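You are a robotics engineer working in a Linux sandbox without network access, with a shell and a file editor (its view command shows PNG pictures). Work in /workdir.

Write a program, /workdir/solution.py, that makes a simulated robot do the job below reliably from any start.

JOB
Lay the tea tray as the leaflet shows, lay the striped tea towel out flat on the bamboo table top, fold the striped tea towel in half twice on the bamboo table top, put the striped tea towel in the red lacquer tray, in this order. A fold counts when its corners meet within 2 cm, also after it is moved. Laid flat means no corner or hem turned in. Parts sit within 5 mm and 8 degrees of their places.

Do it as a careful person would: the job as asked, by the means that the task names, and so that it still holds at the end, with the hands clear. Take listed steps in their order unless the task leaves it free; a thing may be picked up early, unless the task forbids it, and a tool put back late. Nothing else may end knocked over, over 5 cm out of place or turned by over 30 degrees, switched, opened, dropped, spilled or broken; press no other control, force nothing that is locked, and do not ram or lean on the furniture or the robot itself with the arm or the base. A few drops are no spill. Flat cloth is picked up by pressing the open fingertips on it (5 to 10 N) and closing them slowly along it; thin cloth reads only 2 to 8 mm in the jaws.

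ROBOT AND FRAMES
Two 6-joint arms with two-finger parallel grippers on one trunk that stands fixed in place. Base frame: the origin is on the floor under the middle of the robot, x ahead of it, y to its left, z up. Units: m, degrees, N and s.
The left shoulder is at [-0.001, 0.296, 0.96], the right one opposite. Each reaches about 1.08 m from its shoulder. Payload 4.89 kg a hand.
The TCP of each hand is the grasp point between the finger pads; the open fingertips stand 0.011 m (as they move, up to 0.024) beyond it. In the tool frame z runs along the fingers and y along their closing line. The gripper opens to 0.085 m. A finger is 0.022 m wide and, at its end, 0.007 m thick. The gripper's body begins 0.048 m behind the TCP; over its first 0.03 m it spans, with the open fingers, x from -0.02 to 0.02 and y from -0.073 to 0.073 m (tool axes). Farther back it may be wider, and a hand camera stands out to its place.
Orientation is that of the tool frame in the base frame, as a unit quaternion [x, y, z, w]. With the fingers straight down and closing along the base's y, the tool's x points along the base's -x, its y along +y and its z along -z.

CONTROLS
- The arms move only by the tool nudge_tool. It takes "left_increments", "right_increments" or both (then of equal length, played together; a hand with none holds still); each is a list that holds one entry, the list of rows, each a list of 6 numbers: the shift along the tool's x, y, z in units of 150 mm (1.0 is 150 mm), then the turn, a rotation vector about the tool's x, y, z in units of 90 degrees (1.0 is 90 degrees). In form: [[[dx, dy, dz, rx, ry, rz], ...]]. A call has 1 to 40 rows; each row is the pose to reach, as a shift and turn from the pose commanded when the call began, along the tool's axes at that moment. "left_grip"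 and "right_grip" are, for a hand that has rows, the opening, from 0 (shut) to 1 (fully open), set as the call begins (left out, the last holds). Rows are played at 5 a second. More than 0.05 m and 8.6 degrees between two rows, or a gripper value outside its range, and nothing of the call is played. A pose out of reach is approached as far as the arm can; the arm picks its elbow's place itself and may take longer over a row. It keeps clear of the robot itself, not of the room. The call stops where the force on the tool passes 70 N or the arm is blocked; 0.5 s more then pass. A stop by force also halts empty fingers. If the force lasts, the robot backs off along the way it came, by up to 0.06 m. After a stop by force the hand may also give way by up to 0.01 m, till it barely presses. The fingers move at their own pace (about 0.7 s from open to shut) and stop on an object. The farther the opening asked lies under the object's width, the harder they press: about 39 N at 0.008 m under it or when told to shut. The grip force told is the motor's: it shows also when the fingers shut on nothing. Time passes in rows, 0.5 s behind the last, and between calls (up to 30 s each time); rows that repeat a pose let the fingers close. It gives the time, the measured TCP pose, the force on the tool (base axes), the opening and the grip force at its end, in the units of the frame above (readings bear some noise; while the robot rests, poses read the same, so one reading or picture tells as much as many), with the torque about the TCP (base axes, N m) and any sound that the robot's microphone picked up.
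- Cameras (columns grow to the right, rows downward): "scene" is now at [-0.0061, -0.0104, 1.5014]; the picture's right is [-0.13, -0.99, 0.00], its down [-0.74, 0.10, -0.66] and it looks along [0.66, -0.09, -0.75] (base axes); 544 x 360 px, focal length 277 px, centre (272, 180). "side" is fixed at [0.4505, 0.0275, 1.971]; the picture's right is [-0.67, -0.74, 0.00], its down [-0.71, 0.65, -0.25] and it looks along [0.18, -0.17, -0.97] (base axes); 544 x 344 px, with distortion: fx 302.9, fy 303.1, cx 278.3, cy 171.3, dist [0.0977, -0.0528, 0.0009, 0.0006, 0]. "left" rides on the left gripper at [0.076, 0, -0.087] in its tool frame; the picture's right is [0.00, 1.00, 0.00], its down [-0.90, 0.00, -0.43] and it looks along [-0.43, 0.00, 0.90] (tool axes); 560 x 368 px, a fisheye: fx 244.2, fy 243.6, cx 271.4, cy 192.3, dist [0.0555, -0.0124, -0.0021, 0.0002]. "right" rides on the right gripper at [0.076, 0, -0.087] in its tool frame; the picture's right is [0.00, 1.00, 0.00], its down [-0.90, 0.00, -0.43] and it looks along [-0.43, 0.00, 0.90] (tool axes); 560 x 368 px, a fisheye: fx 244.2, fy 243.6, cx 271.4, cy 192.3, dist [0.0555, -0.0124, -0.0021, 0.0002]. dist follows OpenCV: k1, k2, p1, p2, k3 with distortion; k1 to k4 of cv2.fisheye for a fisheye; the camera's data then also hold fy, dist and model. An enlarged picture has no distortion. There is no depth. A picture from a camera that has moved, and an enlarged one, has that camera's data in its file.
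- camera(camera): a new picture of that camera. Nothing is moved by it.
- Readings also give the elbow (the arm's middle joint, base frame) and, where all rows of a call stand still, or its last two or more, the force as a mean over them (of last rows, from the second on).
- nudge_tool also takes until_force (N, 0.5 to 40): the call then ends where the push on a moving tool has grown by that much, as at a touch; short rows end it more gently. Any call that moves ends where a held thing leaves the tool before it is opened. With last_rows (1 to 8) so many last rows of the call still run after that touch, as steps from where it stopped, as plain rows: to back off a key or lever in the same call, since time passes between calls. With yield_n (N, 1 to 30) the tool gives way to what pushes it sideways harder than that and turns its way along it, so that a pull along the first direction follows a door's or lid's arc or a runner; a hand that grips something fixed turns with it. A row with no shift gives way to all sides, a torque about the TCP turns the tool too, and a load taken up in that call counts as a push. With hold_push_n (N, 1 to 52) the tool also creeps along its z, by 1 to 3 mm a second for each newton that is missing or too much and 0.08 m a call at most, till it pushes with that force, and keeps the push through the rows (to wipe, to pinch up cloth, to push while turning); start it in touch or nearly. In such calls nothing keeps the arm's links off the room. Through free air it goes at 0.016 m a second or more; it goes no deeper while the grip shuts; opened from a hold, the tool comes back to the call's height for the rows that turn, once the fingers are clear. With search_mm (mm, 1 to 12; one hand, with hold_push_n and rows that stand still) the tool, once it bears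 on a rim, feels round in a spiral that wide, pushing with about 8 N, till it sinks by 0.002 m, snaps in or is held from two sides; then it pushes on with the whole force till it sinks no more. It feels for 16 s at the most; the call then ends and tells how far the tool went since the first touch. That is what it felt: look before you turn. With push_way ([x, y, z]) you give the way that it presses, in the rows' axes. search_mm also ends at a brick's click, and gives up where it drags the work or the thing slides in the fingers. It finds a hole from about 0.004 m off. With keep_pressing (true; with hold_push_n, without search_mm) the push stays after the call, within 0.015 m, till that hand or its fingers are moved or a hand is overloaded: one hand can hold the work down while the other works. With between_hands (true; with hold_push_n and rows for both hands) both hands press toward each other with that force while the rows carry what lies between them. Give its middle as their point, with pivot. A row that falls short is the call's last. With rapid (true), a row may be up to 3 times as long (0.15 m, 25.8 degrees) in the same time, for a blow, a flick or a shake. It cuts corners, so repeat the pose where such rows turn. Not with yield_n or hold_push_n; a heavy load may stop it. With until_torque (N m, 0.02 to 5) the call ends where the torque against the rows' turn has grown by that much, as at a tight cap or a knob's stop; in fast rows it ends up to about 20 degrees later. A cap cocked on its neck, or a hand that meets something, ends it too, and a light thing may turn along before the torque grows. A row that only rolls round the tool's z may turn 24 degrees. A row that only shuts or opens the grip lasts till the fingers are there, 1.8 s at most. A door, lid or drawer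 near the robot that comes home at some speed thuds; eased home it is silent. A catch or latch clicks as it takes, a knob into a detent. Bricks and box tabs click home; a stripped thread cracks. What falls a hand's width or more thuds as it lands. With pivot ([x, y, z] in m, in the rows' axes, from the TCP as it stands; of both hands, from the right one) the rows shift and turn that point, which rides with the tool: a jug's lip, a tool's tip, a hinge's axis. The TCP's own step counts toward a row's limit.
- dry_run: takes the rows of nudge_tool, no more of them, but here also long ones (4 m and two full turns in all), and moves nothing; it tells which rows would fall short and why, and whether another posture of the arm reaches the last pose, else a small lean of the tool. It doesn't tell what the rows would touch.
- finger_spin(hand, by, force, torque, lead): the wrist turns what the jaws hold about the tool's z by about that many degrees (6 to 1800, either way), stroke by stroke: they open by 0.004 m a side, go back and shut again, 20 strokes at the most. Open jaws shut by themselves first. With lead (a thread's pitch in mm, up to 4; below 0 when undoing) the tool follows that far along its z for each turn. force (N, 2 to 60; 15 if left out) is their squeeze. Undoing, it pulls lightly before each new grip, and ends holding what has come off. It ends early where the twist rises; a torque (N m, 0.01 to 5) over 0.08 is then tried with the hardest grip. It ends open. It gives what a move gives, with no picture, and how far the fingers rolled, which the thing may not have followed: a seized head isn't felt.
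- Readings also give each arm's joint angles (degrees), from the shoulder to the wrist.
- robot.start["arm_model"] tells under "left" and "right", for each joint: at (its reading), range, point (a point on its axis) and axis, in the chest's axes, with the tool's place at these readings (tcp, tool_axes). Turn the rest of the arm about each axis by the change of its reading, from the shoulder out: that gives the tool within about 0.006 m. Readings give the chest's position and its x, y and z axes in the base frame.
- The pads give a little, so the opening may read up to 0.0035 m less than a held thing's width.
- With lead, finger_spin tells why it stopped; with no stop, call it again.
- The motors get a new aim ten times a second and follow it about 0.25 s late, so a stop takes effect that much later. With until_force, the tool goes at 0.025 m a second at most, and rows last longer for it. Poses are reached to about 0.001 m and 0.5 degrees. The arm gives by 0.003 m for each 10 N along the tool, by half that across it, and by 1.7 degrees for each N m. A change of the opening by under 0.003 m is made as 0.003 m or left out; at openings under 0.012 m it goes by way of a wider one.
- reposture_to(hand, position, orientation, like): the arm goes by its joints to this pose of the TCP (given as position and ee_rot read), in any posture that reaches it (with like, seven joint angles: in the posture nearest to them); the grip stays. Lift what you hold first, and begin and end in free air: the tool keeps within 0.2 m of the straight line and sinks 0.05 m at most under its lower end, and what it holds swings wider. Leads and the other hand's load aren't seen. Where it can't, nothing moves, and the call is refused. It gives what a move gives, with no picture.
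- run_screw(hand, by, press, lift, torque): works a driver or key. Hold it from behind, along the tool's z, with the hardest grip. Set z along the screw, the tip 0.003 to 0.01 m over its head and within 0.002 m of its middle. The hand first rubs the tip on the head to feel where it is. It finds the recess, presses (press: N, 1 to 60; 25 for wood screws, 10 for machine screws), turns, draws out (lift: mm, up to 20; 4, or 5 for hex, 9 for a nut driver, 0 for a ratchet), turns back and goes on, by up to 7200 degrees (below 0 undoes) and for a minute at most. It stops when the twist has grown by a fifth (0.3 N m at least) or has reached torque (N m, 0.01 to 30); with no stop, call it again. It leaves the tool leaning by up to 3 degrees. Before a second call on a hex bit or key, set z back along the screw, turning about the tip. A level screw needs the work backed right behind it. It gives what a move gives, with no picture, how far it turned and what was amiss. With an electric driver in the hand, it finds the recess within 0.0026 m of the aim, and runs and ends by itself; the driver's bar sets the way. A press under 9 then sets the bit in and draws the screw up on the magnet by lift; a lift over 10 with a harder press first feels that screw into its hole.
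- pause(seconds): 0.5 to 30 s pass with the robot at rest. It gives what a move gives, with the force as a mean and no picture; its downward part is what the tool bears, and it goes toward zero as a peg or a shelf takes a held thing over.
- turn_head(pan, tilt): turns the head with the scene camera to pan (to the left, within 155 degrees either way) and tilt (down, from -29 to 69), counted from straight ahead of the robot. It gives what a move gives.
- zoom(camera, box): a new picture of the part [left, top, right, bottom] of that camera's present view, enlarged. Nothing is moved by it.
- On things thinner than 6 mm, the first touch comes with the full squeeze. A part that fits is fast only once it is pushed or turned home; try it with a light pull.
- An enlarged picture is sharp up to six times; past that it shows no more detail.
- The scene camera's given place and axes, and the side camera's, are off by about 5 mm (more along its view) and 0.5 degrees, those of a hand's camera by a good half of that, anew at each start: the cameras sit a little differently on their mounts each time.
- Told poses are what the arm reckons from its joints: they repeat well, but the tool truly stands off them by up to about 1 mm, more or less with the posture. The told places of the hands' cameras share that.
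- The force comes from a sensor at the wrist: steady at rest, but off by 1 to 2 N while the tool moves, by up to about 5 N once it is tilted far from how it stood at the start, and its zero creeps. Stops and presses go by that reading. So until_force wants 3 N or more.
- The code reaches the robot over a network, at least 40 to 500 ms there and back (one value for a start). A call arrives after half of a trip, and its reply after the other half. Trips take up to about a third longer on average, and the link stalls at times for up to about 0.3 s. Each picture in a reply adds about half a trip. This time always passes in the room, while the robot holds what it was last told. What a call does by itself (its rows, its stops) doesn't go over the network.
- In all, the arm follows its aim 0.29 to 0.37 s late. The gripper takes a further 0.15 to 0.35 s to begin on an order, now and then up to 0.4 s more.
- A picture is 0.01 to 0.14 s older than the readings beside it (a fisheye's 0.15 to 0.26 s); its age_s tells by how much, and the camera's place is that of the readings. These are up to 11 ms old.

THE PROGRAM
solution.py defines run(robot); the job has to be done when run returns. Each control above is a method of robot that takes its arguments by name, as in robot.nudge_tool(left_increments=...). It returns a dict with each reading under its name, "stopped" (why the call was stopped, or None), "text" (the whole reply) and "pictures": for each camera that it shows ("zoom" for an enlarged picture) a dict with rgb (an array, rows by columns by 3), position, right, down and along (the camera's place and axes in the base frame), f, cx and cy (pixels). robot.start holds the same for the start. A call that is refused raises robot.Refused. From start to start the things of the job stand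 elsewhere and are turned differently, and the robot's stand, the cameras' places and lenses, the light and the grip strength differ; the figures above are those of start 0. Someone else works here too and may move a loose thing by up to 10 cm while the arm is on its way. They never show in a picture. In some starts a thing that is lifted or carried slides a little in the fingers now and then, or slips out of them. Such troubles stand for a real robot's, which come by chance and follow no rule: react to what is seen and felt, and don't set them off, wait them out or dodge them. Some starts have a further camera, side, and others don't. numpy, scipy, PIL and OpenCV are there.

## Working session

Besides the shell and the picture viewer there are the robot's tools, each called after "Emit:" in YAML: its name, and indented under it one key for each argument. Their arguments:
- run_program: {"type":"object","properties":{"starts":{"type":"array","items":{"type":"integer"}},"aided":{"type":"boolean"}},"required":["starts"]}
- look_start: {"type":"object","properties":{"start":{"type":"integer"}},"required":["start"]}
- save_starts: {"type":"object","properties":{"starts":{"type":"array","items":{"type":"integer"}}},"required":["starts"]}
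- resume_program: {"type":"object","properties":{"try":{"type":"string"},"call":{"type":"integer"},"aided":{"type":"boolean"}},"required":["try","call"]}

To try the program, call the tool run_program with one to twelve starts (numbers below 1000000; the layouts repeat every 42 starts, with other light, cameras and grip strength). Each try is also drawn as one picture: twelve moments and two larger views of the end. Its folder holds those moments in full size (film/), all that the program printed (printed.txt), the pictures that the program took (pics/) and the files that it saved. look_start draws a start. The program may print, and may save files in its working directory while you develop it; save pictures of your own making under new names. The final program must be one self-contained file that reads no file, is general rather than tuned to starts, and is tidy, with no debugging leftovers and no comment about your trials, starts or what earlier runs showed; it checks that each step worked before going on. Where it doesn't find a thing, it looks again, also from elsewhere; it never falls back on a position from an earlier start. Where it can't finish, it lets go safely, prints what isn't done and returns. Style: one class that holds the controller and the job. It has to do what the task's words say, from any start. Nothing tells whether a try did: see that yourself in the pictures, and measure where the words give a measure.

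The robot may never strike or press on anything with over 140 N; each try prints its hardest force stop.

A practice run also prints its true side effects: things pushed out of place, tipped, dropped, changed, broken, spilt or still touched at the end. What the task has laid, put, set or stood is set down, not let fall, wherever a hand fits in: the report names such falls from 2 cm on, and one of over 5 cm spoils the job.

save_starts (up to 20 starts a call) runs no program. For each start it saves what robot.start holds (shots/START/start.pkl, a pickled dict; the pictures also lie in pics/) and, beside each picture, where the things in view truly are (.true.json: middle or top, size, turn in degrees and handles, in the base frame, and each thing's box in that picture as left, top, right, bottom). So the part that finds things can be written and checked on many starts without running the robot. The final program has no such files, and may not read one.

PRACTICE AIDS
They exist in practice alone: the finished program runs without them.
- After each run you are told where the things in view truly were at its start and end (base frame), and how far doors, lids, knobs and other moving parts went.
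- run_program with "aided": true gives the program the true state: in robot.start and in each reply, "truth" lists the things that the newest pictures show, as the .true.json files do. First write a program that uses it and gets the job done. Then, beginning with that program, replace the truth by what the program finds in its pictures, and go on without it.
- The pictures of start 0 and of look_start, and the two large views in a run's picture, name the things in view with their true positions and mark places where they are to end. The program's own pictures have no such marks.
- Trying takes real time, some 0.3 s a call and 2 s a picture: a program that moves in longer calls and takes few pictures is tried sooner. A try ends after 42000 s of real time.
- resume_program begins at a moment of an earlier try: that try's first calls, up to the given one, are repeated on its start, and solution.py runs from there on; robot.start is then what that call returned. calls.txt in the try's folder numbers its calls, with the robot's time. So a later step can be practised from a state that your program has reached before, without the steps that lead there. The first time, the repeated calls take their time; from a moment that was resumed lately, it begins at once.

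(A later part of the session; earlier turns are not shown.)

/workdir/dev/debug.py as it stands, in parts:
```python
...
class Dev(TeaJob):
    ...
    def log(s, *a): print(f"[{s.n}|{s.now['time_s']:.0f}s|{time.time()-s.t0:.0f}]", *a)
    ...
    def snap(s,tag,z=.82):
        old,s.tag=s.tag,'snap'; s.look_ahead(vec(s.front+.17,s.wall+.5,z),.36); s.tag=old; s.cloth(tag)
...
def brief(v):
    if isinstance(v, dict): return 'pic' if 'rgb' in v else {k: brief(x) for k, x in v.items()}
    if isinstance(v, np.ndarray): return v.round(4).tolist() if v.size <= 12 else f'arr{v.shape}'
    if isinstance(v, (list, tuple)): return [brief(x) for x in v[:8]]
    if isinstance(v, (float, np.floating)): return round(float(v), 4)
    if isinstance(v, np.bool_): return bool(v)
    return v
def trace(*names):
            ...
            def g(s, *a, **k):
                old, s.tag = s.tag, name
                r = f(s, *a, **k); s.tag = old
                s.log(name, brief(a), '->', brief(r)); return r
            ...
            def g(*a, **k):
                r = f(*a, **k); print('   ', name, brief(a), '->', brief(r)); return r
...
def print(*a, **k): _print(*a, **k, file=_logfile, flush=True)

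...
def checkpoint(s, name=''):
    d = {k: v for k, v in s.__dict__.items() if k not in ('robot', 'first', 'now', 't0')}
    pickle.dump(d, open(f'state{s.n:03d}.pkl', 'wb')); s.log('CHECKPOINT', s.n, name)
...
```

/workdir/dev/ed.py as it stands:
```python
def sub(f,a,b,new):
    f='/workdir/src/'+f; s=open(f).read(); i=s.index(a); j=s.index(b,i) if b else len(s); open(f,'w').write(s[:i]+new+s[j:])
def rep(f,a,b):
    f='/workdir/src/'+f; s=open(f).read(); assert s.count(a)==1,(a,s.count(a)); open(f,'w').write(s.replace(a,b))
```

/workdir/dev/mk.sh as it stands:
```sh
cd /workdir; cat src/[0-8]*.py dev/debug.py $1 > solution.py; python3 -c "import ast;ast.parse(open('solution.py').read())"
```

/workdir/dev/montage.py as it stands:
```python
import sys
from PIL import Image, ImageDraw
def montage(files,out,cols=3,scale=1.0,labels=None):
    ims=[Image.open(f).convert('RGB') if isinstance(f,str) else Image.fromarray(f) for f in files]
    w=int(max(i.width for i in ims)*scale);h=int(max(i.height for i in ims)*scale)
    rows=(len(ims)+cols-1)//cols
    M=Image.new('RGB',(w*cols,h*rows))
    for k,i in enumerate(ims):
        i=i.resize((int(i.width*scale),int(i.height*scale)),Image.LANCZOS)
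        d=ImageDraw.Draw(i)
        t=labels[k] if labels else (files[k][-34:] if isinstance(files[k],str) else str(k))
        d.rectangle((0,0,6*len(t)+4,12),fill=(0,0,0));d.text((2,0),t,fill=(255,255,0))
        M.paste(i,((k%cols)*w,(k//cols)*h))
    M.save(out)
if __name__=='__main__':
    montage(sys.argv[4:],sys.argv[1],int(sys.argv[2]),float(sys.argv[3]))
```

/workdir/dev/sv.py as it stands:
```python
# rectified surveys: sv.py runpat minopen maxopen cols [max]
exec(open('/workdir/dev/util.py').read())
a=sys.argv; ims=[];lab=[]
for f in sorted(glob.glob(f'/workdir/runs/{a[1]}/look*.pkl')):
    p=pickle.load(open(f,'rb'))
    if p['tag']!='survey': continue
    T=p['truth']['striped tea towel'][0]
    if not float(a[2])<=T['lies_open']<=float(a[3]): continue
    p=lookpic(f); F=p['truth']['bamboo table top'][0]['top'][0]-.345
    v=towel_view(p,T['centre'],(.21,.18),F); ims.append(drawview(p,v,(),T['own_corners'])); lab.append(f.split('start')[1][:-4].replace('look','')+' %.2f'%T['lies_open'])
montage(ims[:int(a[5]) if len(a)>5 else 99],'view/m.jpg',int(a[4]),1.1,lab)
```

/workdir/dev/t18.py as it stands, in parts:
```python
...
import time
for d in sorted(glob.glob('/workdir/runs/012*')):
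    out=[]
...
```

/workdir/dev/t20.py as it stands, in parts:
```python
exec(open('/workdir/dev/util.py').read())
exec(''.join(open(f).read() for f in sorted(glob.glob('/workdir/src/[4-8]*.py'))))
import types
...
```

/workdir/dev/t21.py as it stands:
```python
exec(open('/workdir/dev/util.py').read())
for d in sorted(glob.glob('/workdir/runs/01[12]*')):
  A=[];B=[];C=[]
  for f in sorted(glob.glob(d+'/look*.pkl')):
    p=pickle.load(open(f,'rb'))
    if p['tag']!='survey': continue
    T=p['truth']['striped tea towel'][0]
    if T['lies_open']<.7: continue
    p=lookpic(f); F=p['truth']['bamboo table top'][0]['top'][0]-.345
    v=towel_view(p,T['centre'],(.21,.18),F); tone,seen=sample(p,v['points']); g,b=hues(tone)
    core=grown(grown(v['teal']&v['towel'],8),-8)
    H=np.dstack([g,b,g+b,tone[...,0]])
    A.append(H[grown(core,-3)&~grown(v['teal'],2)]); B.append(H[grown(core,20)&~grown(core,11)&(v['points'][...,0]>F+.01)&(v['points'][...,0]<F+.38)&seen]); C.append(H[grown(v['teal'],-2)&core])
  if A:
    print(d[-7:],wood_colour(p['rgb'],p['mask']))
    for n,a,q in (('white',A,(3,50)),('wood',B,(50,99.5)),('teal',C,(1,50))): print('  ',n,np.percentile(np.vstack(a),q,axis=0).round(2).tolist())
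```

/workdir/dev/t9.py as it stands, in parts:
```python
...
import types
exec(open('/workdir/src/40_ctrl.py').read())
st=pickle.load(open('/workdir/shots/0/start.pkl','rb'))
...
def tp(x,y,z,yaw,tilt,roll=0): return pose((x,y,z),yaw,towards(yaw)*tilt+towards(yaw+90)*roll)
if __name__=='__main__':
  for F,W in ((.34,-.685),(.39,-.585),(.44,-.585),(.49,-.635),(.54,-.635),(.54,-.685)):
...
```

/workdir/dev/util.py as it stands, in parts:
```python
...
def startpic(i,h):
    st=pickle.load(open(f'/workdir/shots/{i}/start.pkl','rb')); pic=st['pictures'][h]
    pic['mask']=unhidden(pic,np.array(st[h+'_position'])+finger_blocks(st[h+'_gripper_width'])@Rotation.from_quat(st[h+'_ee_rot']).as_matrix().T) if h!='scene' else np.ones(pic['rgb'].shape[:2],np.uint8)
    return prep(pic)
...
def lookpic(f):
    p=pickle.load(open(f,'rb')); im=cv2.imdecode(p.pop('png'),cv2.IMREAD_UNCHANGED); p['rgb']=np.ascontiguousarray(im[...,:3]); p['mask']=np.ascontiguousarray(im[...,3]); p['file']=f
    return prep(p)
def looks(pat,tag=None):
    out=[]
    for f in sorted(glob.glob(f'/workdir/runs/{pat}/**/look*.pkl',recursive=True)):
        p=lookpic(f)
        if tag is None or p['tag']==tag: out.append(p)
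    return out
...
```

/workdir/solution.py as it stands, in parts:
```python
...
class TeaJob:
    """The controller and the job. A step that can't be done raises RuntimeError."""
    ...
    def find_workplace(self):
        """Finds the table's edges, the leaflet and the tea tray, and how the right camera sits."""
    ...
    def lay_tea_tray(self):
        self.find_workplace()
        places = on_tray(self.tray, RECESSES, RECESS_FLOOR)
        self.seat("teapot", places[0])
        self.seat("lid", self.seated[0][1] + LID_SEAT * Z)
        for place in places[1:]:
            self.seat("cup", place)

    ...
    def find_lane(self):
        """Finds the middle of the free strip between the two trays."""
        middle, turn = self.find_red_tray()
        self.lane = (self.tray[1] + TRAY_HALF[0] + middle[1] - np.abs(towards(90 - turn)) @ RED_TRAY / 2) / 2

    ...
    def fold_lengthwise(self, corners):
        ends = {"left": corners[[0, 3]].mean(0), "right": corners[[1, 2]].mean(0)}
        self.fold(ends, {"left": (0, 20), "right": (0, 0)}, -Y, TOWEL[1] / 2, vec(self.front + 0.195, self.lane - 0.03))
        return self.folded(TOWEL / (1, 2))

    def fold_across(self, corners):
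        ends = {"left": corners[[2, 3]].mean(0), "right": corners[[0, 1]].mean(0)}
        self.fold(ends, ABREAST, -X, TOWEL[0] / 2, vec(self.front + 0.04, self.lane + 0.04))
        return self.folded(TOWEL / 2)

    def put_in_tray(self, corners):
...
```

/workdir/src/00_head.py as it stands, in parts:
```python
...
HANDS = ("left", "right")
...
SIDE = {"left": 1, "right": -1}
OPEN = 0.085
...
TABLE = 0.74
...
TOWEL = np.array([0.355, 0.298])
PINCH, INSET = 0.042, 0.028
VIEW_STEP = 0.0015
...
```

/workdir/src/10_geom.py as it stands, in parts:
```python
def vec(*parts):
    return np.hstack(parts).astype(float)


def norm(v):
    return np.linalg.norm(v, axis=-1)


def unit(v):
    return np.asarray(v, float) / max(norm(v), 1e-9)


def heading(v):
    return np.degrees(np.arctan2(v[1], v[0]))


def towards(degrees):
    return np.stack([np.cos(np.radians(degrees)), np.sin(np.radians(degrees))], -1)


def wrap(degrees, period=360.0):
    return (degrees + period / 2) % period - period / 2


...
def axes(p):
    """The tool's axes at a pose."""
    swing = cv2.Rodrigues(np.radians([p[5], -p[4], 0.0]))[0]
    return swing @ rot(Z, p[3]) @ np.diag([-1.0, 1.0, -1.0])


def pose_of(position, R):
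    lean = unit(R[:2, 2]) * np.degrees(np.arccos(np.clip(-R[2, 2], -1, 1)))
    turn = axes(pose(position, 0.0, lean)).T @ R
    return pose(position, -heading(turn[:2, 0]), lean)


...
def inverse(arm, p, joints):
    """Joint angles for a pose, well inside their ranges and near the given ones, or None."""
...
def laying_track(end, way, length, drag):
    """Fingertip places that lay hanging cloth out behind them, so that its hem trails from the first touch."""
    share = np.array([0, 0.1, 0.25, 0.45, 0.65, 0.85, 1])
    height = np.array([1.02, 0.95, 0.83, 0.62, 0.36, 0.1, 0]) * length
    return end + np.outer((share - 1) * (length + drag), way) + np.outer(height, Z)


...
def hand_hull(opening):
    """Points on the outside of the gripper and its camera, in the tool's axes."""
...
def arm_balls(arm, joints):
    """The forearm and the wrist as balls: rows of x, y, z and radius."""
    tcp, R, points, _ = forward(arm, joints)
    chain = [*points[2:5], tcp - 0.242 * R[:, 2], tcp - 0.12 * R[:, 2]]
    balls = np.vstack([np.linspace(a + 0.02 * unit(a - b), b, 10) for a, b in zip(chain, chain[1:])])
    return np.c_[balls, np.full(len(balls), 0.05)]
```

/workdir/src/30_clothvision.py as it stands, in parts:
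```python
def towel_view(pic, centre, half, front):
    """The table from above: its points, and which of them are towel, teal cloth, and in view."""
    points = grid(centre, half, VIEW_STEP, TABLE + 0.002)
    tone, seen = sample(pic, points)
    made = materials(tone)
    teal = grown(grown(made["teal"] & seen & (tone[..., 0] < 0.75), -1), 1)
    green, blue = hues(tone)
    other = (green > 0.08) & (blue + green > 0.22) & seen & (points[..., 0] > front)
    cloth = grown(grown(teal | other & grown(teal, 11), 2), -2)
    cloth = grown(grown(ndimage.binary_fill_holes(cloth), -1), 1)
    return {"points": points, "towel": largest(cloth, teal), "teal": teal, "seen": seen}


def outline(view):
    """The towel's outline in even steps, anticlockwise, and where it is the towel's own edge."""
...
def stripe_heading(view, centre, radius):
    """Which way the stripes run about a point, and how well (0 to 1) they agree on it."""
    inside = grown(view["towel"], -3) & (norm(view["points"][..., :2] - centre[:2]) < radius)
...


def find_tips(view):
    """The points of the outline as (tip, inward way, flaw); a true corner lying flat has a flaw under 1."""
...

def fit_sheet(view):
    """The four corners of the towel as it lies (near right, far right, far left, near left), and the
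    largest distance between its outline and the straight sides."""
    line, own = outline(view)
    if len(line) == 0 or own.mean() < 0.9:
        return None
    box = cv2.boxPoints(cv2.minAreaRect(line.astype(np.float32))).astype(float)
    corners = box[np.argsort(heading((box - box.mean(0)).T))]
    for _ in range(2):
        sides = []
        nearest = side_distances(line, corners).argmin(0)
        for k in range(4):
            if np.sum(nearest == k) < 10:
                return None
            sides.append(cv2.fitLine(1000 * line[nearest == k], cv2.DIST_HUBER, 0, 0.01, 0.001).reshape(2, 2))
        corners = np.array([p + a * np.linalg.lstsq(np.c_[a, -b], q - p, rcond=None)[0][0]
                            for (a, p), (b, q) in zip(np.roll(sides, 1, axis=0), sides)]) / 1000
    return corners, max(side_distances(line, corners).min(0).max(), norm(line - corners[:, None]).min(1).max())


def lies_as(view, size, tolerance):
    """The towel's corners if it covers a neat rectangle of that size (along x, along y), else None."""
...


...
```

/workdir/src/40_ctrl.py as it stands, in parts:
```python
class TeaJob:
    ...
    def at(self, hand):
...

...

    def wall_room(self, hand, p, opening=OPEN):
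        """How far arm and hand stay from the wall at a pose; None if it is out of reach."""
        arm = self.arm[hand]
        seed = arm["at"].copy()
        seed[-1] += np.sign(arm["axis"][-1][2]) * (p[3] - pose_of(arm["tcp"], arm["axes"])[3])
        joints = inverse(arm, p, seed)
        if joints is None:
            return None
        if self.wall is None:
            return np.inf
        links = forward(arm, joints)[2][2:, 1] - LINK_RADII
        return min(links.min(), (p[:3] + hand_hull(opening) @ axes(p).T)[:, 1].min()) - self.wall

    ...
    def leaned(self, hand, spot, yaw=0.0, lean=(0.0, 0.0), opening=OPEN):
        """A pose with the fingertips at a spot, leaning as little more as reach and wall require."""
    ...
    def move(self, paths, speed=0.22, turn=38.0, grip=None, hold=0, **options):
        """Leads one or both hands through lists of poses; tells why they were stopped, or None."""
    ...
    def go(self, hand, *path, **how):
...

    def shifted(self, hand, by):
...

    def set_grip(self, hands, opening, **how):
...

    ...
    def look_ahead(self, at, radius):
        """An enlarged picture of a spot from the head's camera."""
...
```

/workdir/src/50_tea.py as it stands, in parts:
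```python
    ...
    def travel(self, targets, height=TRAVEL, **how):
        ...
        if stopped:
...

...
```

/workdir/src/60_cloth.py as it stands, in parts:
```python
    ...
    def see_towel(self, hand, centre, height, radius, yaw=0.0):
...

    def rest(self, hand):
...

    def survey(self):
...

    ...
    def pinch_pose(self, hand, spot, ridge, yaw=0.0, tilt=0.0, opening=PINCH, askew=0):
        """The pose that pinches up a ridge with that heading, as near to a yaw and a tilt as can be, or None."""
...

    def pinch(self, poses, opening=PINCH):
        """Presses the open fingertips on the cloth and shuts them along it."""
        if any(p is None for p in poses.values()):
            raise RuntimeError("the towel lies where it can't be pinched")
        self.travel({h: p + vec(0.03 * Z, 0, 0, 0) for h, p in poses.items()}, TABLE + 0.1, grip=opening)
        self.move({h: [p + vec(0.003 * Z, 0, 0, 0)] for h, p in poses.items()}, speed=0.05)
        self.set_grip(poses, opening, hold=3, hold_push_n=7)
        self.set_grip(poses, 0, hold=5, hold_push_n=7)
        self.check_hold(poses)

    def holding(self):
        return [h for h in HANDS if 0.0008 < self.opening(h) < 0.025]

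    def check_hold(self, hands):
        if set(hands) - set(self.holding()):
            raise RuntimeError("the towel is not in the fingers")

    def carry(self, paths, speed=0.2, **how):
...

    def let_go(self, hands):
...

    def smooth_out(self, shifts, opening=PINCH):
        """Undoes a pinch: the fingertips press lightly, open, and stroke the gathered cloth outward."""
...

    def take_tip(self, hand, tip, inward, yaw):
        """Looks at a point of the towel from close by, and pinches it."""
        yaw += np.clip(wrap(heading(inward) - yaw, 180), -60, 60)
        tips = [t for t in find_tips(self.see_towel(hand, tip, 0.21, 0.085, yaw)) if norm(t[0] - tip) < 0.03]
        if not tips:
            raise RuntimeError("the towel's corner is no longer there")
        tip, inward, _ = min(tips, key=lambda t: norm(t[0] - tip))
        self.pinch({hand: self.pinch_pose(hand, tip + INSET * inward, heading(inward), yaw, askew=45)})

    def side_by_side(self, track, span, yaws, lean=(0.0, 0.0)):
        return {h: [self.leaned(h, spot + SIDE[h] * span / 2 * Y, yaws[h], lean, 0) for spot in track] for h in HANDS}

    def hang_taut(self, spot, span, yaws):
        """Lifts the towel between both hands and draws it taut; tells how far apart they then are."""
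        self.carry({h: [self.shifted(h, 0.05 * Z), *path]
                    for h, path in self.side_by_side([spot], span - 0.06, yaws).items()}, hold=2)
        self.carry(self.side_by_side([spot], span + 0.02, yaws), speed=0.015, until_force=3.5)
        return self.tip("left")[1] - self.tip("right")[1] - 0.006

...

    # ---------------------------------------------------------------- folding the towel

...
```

```bash
cd /workdir && sed -i "s/print(d\[-7:\],wood_colour(p\['rgb'\],p\['mask'\]))/print(d[-7:])/" dev/t21.py && python3 dev/t21.py
```

```text
_start2
   white [[0.14, 0.28, 0.44, 0.87], [0.16, 0.3, 0.45, 1.11]]
   wood [[-0.0, 0.01, 0.01, 1.03], [0.03, 0.11, 0.14, 1.19]]
   teal [[0.43, 0.38, 0.81, 0.34], [0.55, 0.42, 0.97, 0.4]]
_start0
   white [[0.15, 0.28, 0.43, 0.98], [0.17, 0.29, 0.46, 1.11]]
   wood [[0.01, 0.01, 0.02, 1.05], [0.12, 0.13, 0.24, 1.16]]
   teal [[0.48, 0.38, 0.87, 0.33], [0.55, 0.41, 0.95, 0.42]]
start13
   white [[0.15, 0.28, 0.43, 0.88], [0.18, 0.3, 0.48, 1.2]]
   wood [[0.01, 0.0, 0.01, 1.12], [0.1, 0.12, 0.18, 1.23]]
   teal [[0.42, 0.36, 0.79, 0.31], [0.52, 0.39, 0.91, 0.48]]
start21
   white [[0.14, 0.28, 0.43, 0.91], [0.17, 0.31, 0.49, 1.08]]
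   wood [[0.01, 0.02, 0.02, 1.04], [0.12, 0.15, 0.25, 1.13]]
   teal [[0.41, 0.37, 0.8, 0.32], [0.53, 0.41, 0.93, 0.43]]
start24
   white [[0.14, 0.25, 0.4, 0.88], [0.18, 0.28, 0.46, 1.27]]
   wood [[0.0, -0.02, -0.01, 1.09], [0.06, 0.37, 0.2, 1.3]]
   teal [[0.46, 0.35, 0.82, 0.29], [0.52, 0.38, 0.9, 0.49]]
_start5
   white [[0.14, 0.28, 0.42, 0.99], [0.15, 0.29, 0.44, 1.12]]
   wood [[-0.01, 0.01, -0.0, 1.04], [0.07, 0.24, 0.17, 1.2]]
   teal [[0.46, 0.38, 0.85, 0.36], [0.54, 0.41, 0.94, 0.42]]
_start8
   white [[0.15, 0.28, 0.43, 0.97], [0.16, 0.34, 0.5, 1.07]]
   wood [[0.01, 0.01, 0.02, 1.02], [0.16, 0.17, 0.33, 1.11]]
   teal [[0.41, 0.38, 0.79, 0.36], [0.54, 0.41, 0.95, 0.43]]
```

```bash
cd /workdir && python3 - <<'E'
exec(open('dev/ed.py').read())
rep('30_clothvision.py','(green > 0.08) & (blue + green > 0.22)','(green > 0.08) & (blue > 0.19) & (blue + green > 0.29)')
E
python3 dev/sv.py '01*' .885 1 5
```

```text
(no output)
```

View /workdir/view/m.jpg

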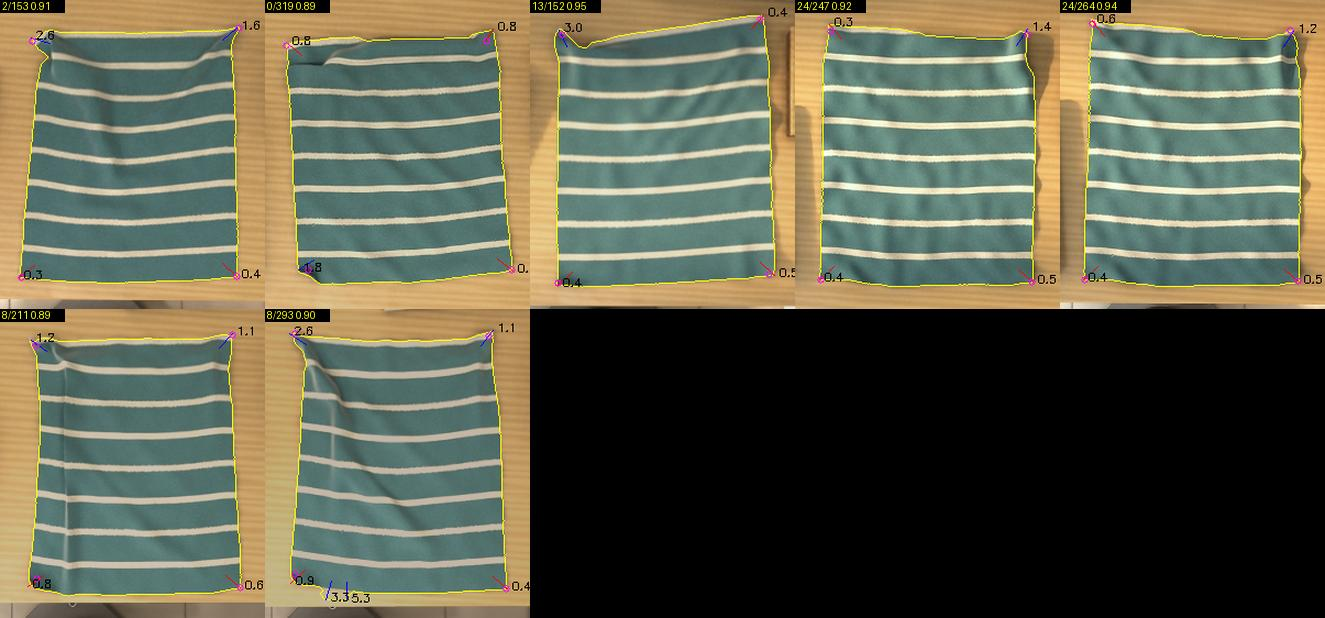

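```bash
cd /workdir && cp src/60_cloth.py dev/old_cloth_012.py && python3 - <<'E'
exec(open('dev/ed.py').read())
f='60_cloth.py'
sub(f,'    def pinch(self','    def holding','''    def pinch(self, poses, opening=PINCH):
        """Presses the open fingertips on the cloth and shuts them along it; a hand that gets none tries again."""
        if any(p is None for p in poses.values()):
            raise RuntimeError("the towel lies where it can't be pinched")
        self.travel({h: p + vec(0.03 * Z, 0, 0, 0) for h, p in poses.items()}, TABLE + 0.1, grip=opening)
        for force in (7, 10):
            self.move({h: [p + vec(0.003 * Z, 0, 0, 0)] for h, p in poses.items()}, speed=0.05)
            self.set_grip(poses, None, hold=3, hold_push_n=force)
            self.set_grip(poses, 0, hold=5, hold_push_n=force)
            poses = {h: p for h, p in poses.items() if h not in self.holding()}
            if not poses:
                return
            self.move({h: [p + vec(0.02 * Z, 0, 0, 0)] for h, p in poses.items()}, speed=0.1)
            self.set_grip(poses, opening + 0.012)
        raise RuntimeError("the fingers got no hold of the towel")

''')
sub(f,'    def take_tip','    def side_by_side','')
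sub(f,'    def hang_taut','    # ---------------------------------------------------------------- folding','''    def hang_taut(self, spot, longest, yaws):
        """Lifts the towel between both hands and draws it taut; tells how far apart they then are."""
        span = min(norm(self.tip("left") - self.tip("right")), longest) - 0.015
        self.carry({h: [self.shifted(h, 0.05 * Z), *path] for h, path in self.side_by_side([spot], span, yaws).items()}, hold=2)
        self.carry(self.side_by_side([spot], longest, yaws), speed=0.008 + (longest - span) / 25, until_force=3.5)
        return self.tip("left")[1] - self.tip("right")[1] - 0.005

    def put_towel_down(self):
        """Lays whatever hangs in the fingers on the free strip, and lets go."""
        hands = self.holding()
        if any(self.tip(h)[2] > TABLE + 0.04 for h in hands):
            for hand in set(HANDS) - set(hands):
                self.let_go([hand])
                self.rest(hand)
            middle = np.mean([self.tip(h) for h in hands], axis=0)
            track = [vec(middle[:2], TABLE + 0.46), vec(self.front + 0.27, self.lane + 0.03, TABLE + 0.46),
                     vec(self.front + 0.06, self.lane + 0.03, TABLE + 0.03)]
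            self.move({h: [self.leaned(h, spot + (self.tip(h) - middle) * (1, 1, 0), self.at(h)[3], opening=0)
                           for spot in track] for h in hands})
        if hands:
            self.let_go(hands)

    # ---------------------------------------------------------------- spreading the towel

    def take_ends(self, view, attempt):
        """Pinches two ends of the towel that lie far apart, whatever its shape."""
        line, own = outline(view)
        ways = towards(np.arange(30, 166, 15))
        ways = ways[np.argsort(-np.ptp(line @ ways.T, axis=0))]
        for way in np.roll(ways, -2 * (attempt // 2), axis=0):
            poses = {}
            for hand in HANDS:
                tip, inward = end_of(view, line[own], SIDE[hand] * way)
                poses[hand] = self.pinch_pose(hand, tip + INSET * inward, heading(inward), -75 * SIDE[hand], 10, askew=45)
            if all(p is not None for p in poses.values()) and self.gap_between(poses) > 0.015:
                return self.pinch(poses)
        raise RuntimeError("the towel lies where two hands can't pinch it")

    def lay_doubled(self):
        """Lays the towel down doubled along the line between the hands, so that a corner trails."""
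        yaws, depth = {"left": -90, "right": 90}, TOWEL.prod() / norm(TOWEL)
        track = laying_track(vec(self.front + 0.015, self.lane + 0.06, TABLE + 0.025), -X, depth, 0.05)
        span = self.hang_taut(track[0] + (-0.05, 0, 0.04), norm(TOWEL) - 0.03, yaws)
        self.carry(self.side_by_side(track, span, yaws), speed=0.15)

    def corner_pose(self, hand, tip, along, inward, yaw):
        """The pose that pinches a corner, from which the hem runs along one way and the cloth lies inward."""
        opening = V["corner"]
        deep = opening / 2 + 0.009
        for ridge, across in ((along, inward), (inward, along)):
            p = self.pinch_pose(hand, tip + 0.018 * ridge + deep * across, heading(ridge), yaw, opening=opening)
            if p is not None:
                return p
        return self.pinch_pose(hand, tip + 0.022 * (along + inward), heading(along + inward), opening=opening, askew=45)

    def take_short_edge(self):
        """One hand changes over to the corner that trails, so that a short edge runs between the two."""
        middle = vec(self.front + 0.17, self.lane + 0.06)
        view = towel_view(self.look_ahead(vec(middle, TABLE), 0.27), middle, (0.2, 0.26), self.front)
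        tips = [t for t in find_tips(view) if t[0][0] > self.front + 0.1 and t[1][0] < -0.5]
        if not tips:
            raise RuntimeError("the towel shows no corner")
        tip, inward, _ = min(tips, key=lambda t: t[2] - 15 * t[0][0])
        stripes, _ = stripe_heading(view, tip + 0.04 * inward, 0.04)
        hand = "left" if wrap(stripes - heading(inward), 180) > 0 else "right"
        self.let_go([hand])
        tips = [t for t in find_tips(self.see_towel(hand, tip, 0.23, 0.11, -30 * SIDE[hand])) if norm(t[0] - tip) < 0.035]
        if not tips:
            raise RuntimeError("the towel's corner is no longer there")
        tip, inward, _ = min(tips, key=lambda t: t[2] + 30 * norm(t[0] - tip))
        along, inward = towards(heading(inward) + 45 * SIDE[hand] * np.array([1, -1]))
        self.pinch({hand: self.corner_pose(hand, tip, along, inward, 0)}, V["corner"])
        yaws = {h: -130 * SIDE[h] for h in HANDS}
        yaws[hand] = self.at(hand)[3] + wrap(-90 * SIDE[hand] - heading(along))
        return yaws

    def draw_over_edge(self, yaws, height):
        """Lets the towel hang in front of the table and draws it in over the edge, which smooths it."""
        edge = vec(self.front, self.lane, TABLE)
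        span = self.hang_taut(edge + (0.1, 0, 0.37), TOWEL[1] - 0.03, yaws)
        track = edge + [(-0.05, 0, 0.36), (-0.05, 0, 0.15), (0.06, 0, 0.04), (0.2, 0, 0.025), (TOWEL[0] - 0.02, 0, height)]
        self.carry(self.side_by_side(track, span, yaws), speed=0.15)

    def take_edge(self, ends, way):
        """Pinches both corners of the edge that faces that way; tells the hands' yaws that square it up."""
        poses = {h: self.corner_pose(h, *end[:3], -89 * SIDE[h] if way[0] < 0 else -50 * SIDE[h]) for h, end in ends.items()}
        self.pinch(poses, V["corner"])
        return {h: poses[h][3] + wrap(-90 * SIDE[h] - heading(end[1])) for h, end in ends.items()}

    def release_edge(self, way):
        """Lets go of two corners so that they lie flat."""
        strokes = {h: towards(self.at(h)[3] + 90) for h in HANDS}
        self.smooth_out({h: vec(s * np.sign(s @ (way + SIDE[h] * Y)[:2]) * (V["corner"] / 2 + 0.004), 0) + 0.003 * SIDE[h] * Y
                         for h, s in strokes.items()}, V["corner"])

    def lay_by_far_edge(self, ends):
        self.draw_over_edge(self.take_edge(ends, X), 0.005)
        self.release_edge(X)

    def lay_by_near_edge(self, ends):
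        yaws, gathered = self.take_edge(ends, -X), V["corner"] + 0.009
        track = laying_track(vec(self.front + 0.018 + gathered, self.lane, TABLE + 0.005), -X, TOWEL[0] - gathered, 0.04)
        span = self.hang_taut(vec(self.front + 0.25, self.lane, TABLE + 0.36), TOWEL[1] - 0.03, yaws)
        self.carry(self.side_by_side([track[0] + 0.03 * Z], span, yaws), speed=0.12, hold=3)
        self.carry(self.side_by_side(track, span, yaws), speed=0.15)
        self.release_edge(-X)

    def spread_towel(self):
        """Works on the towel till it lies flat; gives its corners."""
        lays = []
        for attempt in range(V["attempts"]):
            view = self.survey()
            corners = lies_as(view, TOWEL, 0.012)
            if corners is not None:
                return corners
            if attempt == V["attempts"] - 1: return fit_sheet(view)[0] if lies_open(view) else 1 / 0
            try:
                if lies_open(view) and len(lays) < 4:
                    edges = {"near": edge_ends(view, -X), "far": edge_ends(view, X)}
                    side = min(edges, key=lambda e: edge_flaw(edges[e]) + 1.0 * (lays[-1:] == [e]) + 0.7 * (e == "far"))
                    lays.append(side)
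                    (self.lay_by_near_edge if side == "near" else self.lay_by_far_edge)(edges[side])
                else:
                    lays = ["far"]
                    self.take_ends(view, attempt)
                    self.lay_doubled()
                    self.draw_over_edge(self.take_short_edge(), 0.015)
                    self.let_go(HANDS)
            except RuntimeError as trouble:
                print(f"Spreading the towel anew: {trouble}.")
                self.put_towel_down()
        raise RuntimeError("the towel would not lie flat")

''')
rep('30_clothvision.py','def fit_sheet','''def end_of(view, line, way):
    """The towel's outermost point in some way, and the way from there into the cloth."""
    tip = line[np.argmax(line @ way)]
    cloth = view["points"][view["towel"]][:, :2]
    return tip, unit(cloth[norm(cloth - tip) < 0.05].mean(0) - tip)


def lies_open(view):
    """Whether most of the towel is spread, with its stripes running across the table's depth."""
    cloth = view["points"][view["towel"]]
    return (len(cloth) * VIEW_STEP ** 2 > 0.65 * TOWEL.prod()
            and abs(wrap(stripe_heading(view, cloth.mean(0), 0.12)[0] - 90, 180)) < 30)


def edge_ends(view, way):
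    """For each hand, its corner of the edge that faces that way: (tip, way along the hem, way inward, flaw)."""
    (line, _), tips, ends = outline(view), find_tips(view), {}
    turn = wrap(stripe_heading(view, line.mean(0), 0.12)[0] - 90, 180)
    for hand in HANDS:
        outward = towards(heading(way + SIDE[hand] * Y) + turn)
        end = line[np.argmax(line @ outward)]
        near = [t for t in tips if norm(t[0] - end) < 0.02 and t[1] @ outward < -0.9]
        tip, inward, flaw = min(near + [(end, -outward, 3.0)], key=lambda t: t[2])
        ends[hand] = (tip, *towards(heading(inward) + 45 * SIDE[hand] * way[0] * np.array([1, -1])), flaw)
    return ends


def edge_flaw(ends):
    left, right = ends["left"], ends["right"]
    return left[3] + right[3] + abs(norm(left[0] - right[0]) - TOWEL[1]) / 0.02


def fit_sheet''')
f='40_ctrl.py'
sub(f,'    def wall_room','        if joints is None','''    def posture(self, hand, p):
        """The joint angles at a pose; None if it is out of reach."""
        arm = self.arm[hand]
        seed = arm["at"].copy()
        seed[-1] += np.sign(arm["axis"][-1][2]) * (p[3] - pose_of(arm["tcp"], arm["axes"])[3])
        return inverse(arm, p, seed)

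    def gap_between(self, poses):
        """How far the two arms stay from each other at their poses."""
        a, b = (np.vstack([arm_balls(self.arm[h], self.posture(h, p)),
                           np.pad(p[:3] + hand_hull(PINCH) @ axes(p).T, ((0, 0), (0, 1)))]) for h, p in poses.items())
        return (norm(a[:, None, :3] - b[:, :3]) - a[:, 3:] - b[:, 3]).min()

    def wall_room(self, hand, p, opening=OPEN):
        """How far arm and hand stay from the wall at a pose; None if it is out of reach."""
        arm, joints = self.arm[hand], self.posture(hand, p)
''')
E
cat > dev/t22.py <<'E'
exec(open('/workdir/dev/util.py').read())
exec(''.join(open(f).read() for f in sorted(glob.glob('/workdir/src/[4-8]*.py'))))
import types
V=dict(corner=.05)
class Fake(TeaJob):
    def pinch(s,p,o=0): print('   pinch',{h:None if q is None else (q-vec(s.front,s.lane,TABLE,0,0,0)).round(3).tolist() for h,q in p.items()},round(s.gap_between(p),3))
def job(d):
    i=d.split('start')[1]; s=Fake(types.SimpleNamespace(start=pickle.load(open(f'/workdir/shots/{i}/start.pkl','rb'))))
    s.__dict__.update(pickle.load(open(sorted(glob.glob(d+'/state*'))[-1],'rb')))
    if isinstance(s.seated,list): s.seated={k:f for k,(_,f) in enumerate(s.seated)}
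    return s
if __name__=='__main__':
 for d in sorted(glob.glob('/workdir/runs/012*')):
  if not glob.glob(d+'/state*'): continue
  s=job(d); print(d,s.front,s.lane); n=0;m=0
  for f in sorted(glob.glob(d+'/look*.pkl')):
    p=pickle.load(open(f,'rb'))
    if p['tag']!='survey': continue
    v=towel_view(lookpic(f),vec(s.front+.2,s.lane),.31,s.front); n+=1
    if lies_open(v):
        E=[edge_ends(v,w) for w in (-X,X)]; print(' ',f[-7:-4],'near/far',[round(edge_flaw(e),1) for e in E]); m+=1
        if m==1: print('  ',s.take_edge(E[0],-X),s.take_edge(E[1],X))
    elif n<3:
        try: s.take_ends(v,0)
        except RuntimeError as e: print(e)
E
python3 dev/t22.py 2>&1 | sed 's/np.float64//g' | cut -c1-200
```

```text
/workdir/runs/012_start0 0.48500000000000004 -0.12883462277375557
   pinch {'left': [0.234, 0.171, 0.026, -100.316, -1.791, -9.838], 'right': [0.205, -0.012, 0.026, 76.78, 2.287, 9.735]} 0.127
  162 near/far [(1.4), (4.0)]
   pinch {'left': [0.097, 0.102, 0.024, -99.082, -0.0, -0.0], 'right': [0.061, -0.147, 0.024, 96.703, -0.0, 0.0]} 0.152
   pinch {'left': [0.344, 0.111, 0.024, -93.979, -0.0, -0.0], 'right': [0.335, -0.142, 0.024, 89.593, 0.0, 0.0]} 0.153
   {'left': (-90.0), 'right': (90.0)} {'left': (-90.0), 'right': (90.0)}
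  319 near/far [(2.6), (2.4)]
  336 near/far [(2.5), (2.1)]
/workdir/runs/012_start1 0.43300000000000005 -0.1138727247342338
   pinch {'left': [0.245, 0.067, 0.026, -54.443, 5.815, -8.135], 'right': [0.299, -0.1, 0.026, 104.253, -2.462, 9.692]} 0.116
   pinch {'left': [0.093, 0.028, 0.026, -37.483, 7.935, -6.085], 'right': [0.193, -0.049, 0.026, 154.223, -9.005, 4.349]} 0.052
/workdir/runs/012_start13 0.389 -0.1996978932722937
   pinch {'left': [0.297, 0.101, 0.026, -96.842, -1.191, -9.929], 'right': [0.341, -0.074, 0.026, 88.456, 0.269, 9.996]} 0.12
  152 near/far [(1.1), (4.4)]
   pinch {'left': [0.058, 0.116, 0.024, -92.168, -0.0, -0.0], 'right': [0.072, -0.14, 0.024, 91.673, -0.0, 0.0]} 0.152
   pinch {'left': [0.34, 0.114, 0.024, -86.359, 0.0, -0.0], 'right': [0.358, -0.13, 0.024, 95.246, -0.0, 0.0]} 0.143
   {'left': (-90.0), 'right': (90.0)} {'left': (-90.0), 'right': (90.0)}
  291 near/far [(2.2), (6.0)]
  360 near/far [(2.5), (5.1)]
/workdir/runs/012_start21 0.335 -0.23917371010760669
   pinch {'left': [0.217, 0.157, 0.026, -63.475, 4.466, -8.947], 'right': [0.208, -0.019, 0.026, 85.47, 0.79, 9.969]} 0.115
  162 near/far [(1.6), (3.1)]
   pinch {'left': [0.141, 0.132, 0.024, -92.311, -0.0, -0.0], 'right': [0.124, -0.12, 0.024, 91.104, -0.0, 0.0]} 0.151
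   pinch {'left': [0.348, 0.14, 0.024, -96.349, -0.0, -0.0], 'right': [0.336, -0.114, 0.024, 101.118, -0.0, 0.0]} 0.153
   {'left': (-90.0), 'right': (90.0)} {'left': (-90.0), 'right': (90.0)}
  179 near/far [(1.7), (1.9)]
  351 near/far [(4.3), (4.9)]
/workdir/runs/012_start24 0.385 -0.12714394924777922
   pinch {'left': [0.32, 0.084, 0.026, -67.26, 3.865, -9.223], 'right': [0.309, -0.095, 0.026, 79.569, 1.811, 9.835]} 0.119
   pinch {'left': [0.147, 0.142, 0.026, -74.0, 2.756, -9.613], 'right': [0.233, -0.017, 0.026, 104.939, -2.578, 9.662]} 0.122
  247 near/far [(1.2), (3.2)]
   pinch {'left': [0.073, 0.126, 0.024, -90.369, -0.0, -0.0], 'right': [0.069, -0.125, 0.024, 93.76, -0.0, 0.0]} 0.151
   pinch {'left': [0.352, 0.118, 0.024, -98.138, -0.0, -0.0], 'right': [0.343, -0.125, 0.024, 99.465, -0.0, 0.0]} 0.144
   {'left': (-89.99999999999999), 'right': (89.99999999999999)} {'left': (-90.0), 'right': (90.0)}
  264 near/far [(1.1), (2.9)]
  336 near/far [(2.1), (3.0)]
  351 near/far [(2.6), (7.3)]
  366 near/far [(2.9), (5.9)]
/workdir/runs/012_start5 0.535 -0.24578562234391443
   pinch {'left': [0.214, 0.14, 0.026, -93.373, -0.588, -9.983], 'right': [0.268, -0.027, 0.026, 93.582, -0.625, 9.98]} 0.116
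  169 near/far [(2.4), (3.0)]
   pinch {'left': [0.051, 0.138, 0.024, -93.758, -0.0, -0.0], 'right': [0.057, -0.085, 0.024, 95.193, -0.0, 0.0]} 0.122
   pinch {'left': [0.345, 0.11, 0.026, -7.727, 29.728, -4.033], 'right': [0.338, -0.102, 0.024, 88.122, 0.0, 0.0]} 0.1
   {'left': (-89.99999999999999), 'right': (90.0)} {'left': (2.842170943040401e-14), 'right': (90.0)}
  315 near/far [(1.4), (2.2)]
  332 near/far [(4.0), (5.9)]
/workdir/runs/012_start8 0.43300000000000005 -0.2180350192390414
   pinch {'left': [0.322, 0.093, 0.026, -130.225, -6.458, -7.635], 'right': [0.308, -0.087, 0.026, 78.662, 1.966, 9.805]} 0.119
   pinch {'left': [0.052, 0.014, 0.026, -6.492, 9.936, -1.131], 'right': [0.229, -0.026, 0.026, 152.881, -8.901, 4.558]} 0.055
  211 near/far [(1.7), (3.6)]
   pinch {'left': [0.054, 0.124, 0.024, -98.903, -0.0, -0.0], 'right': [0.053, -0.121, 0.024, 96.573, -0.0, 0.0]} 0.144
   pinch {'left': [0.33, 0.122, 0.024, -82.945, 0.0, -0.0], 'right': [0.334, -0.115, 0.024, 91.949, -0.0, 0.0]} 0.137
   {'left': (-90.0), 'right': (89.99999999999999)} {'left': (-90.0), 'right': (90.0)}
  226 near/far [(2.1), (6.7)]
  237 near/far [(1.2), (6.6)]
  293 near/far [(1.3), (4.9)]
  349 near/far [(1.0), (5.2)]
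  405 near/far [(2.6), (7.4)]
```

```bash
cd /workdir && cat > dev/hooks.py <<'E'
V={}
trace('take_part','set_part_down','sits','locate','inspect_tray','hang_taut','take_ends','lay_doubled','take_short_edge','draw_over_edge','lay_by_near_edge','lay_by_far_edge','put_towel_down','put_in_tray')
def carry(s,*a,**k):
    TeaJob.carry(s,*a,**k); s.log('F',[s.now[h+'_force'] for h in HANDS]); s.snap('carry')
def pinch(s,p,*a):
    n=s.n
    try: TeaJob.pinch(s,p,*a)
    finally: s.log('pinch',brief(p),'retry' if s.n-n>5 else '',[s.opening(h) for h in p])
def survey(s,*a):
    old,s.tag=s.tag,'survey'; v=TeaJob.survey(s,*a); s.tag=old; return v
def go(s,h,*p,**k):
    r=TeaJob.go(s,h,*p,**k)
    if k.get('until_force')==3.5: s.log('FELT',round(1000*(s.at(h)[2]-p[-1][2]-.03),1),s.now['right_force'])
    return r
Dev.carry=carry; Dev.pinch=pinch; Dev.survey=survey; Dev.go=go; _lies=lies_as
def lies_as(view,size,tol):
    r=fit_sheet(view); ok=_lies(view,size,tol); S.cloth('check%d'%round(np.log2(TOWEL.prod()/size.prod())))
    S.log('SHEET',ok is not None,r and (np.round(1000*norm(r[0]-np.roll(r[0],-1,0))).tolist(),brief(r[1])),'area %.3f'%(view['towel'].sum()*VIEW_STEP**2/size.prod())); checkpoint(S); return ok
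E
cat > dev/e9.py <<'E'
def folded(s,size):
    v=s.survey(); lies_as(v,size,.012); return fit_sheet(v)[0]
Dev.folded=folded
def run(robot):
    global S
    s=S=Dev(robot); g=np.random.default_rng(int(robot.start['pictures']['scene']['rgb'].sum()))
    V.update(corner=float(g.choice([.042,.054])),fold=float(g.choice([.042,.06])),hands=[['left'],HANDS][g.integers(2)],carry=float(g.choice([.06,.08])),attempts=5); s.log('VARIANT',V)
    try:
        s.find_workplace(); s.lay_tea_tray(); checkpoint(s); s.find_lane()
        s.put_in_tray(s.fold_across(s.fold_lengthwise(s.spread_towel()))); s.log('DONE')
    except Exception: print(traceback.format_exc())
E
sed -i 's#dev/debug.py \$1#dev/debug.py dev/hooks.py $1#' dev/mk.sh; sh dev/mk.sh dev/e9.py; python3 -m pyflakes solution.py 2>&1 | head
cat > dev/sum.py <<'E'
import glob,re,sys,numpy as np
for d in sorted(glob.glob('/workdir/runs/'+sys.argv[1]+'*'),key=lambda d:(int(d.split('start')[1]),d)):
    L=open(d+'/log.txt').read().splitlines(); print('==',d.split('/')[-1],*[l.split('VARIANT')[1] for l in L if 'VARIANT' in l],[l.split(']')[0] for l in L if l.startswith('[')][-1]); row=''
    for l in L:
        n=l[1:].split('|')[0]
        if ' pinch {' in l: row+=' p'+'R'*('retry' in l)+'/'.join('%.1f'%(1000*x) for x in eval(l[l.rindex('['):]))
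        if 'TOWEL check' in l:
            row+=' open '+l.split(']]')[1].split()[0]; c=np.array(eval(l[l.index('[['):l.index(']]')+2])); k=l.split('check')[1][0]
            D=np.sort([np.linalg.norm(c[i]-c[j]) for i in range(4) for j in range(i)])
            if k=='1': row+=' FOLD1 %.0f %.0f'%tuple(D[:2])
            if k=='2': row+=' FOLD2 %.0f'%D[-1]+str(np.ptp(c,axis=0))
        if '] hang_taut' in l: row+=' t%.0f'%(1000*float(l.split('->')[1]))
        for a,b in (('] take_ends','ENDS'),('] lay_by_near','NEAR'),('] lay_by_far','FAR')):
            if a in l: row+=' '+b
        if 'SHEET' in l: print('  ',n,row,l.split('SHEET')[1].replace('.0,',',').replace('.0]',']')); row=''
        if 'anew' in l: row+=' !'+l.split(':')[1][:45]
    print('   END',row,[l for l in L if l][-1][:120])
E
```

```text
python3.13: No module named pyflakes
```

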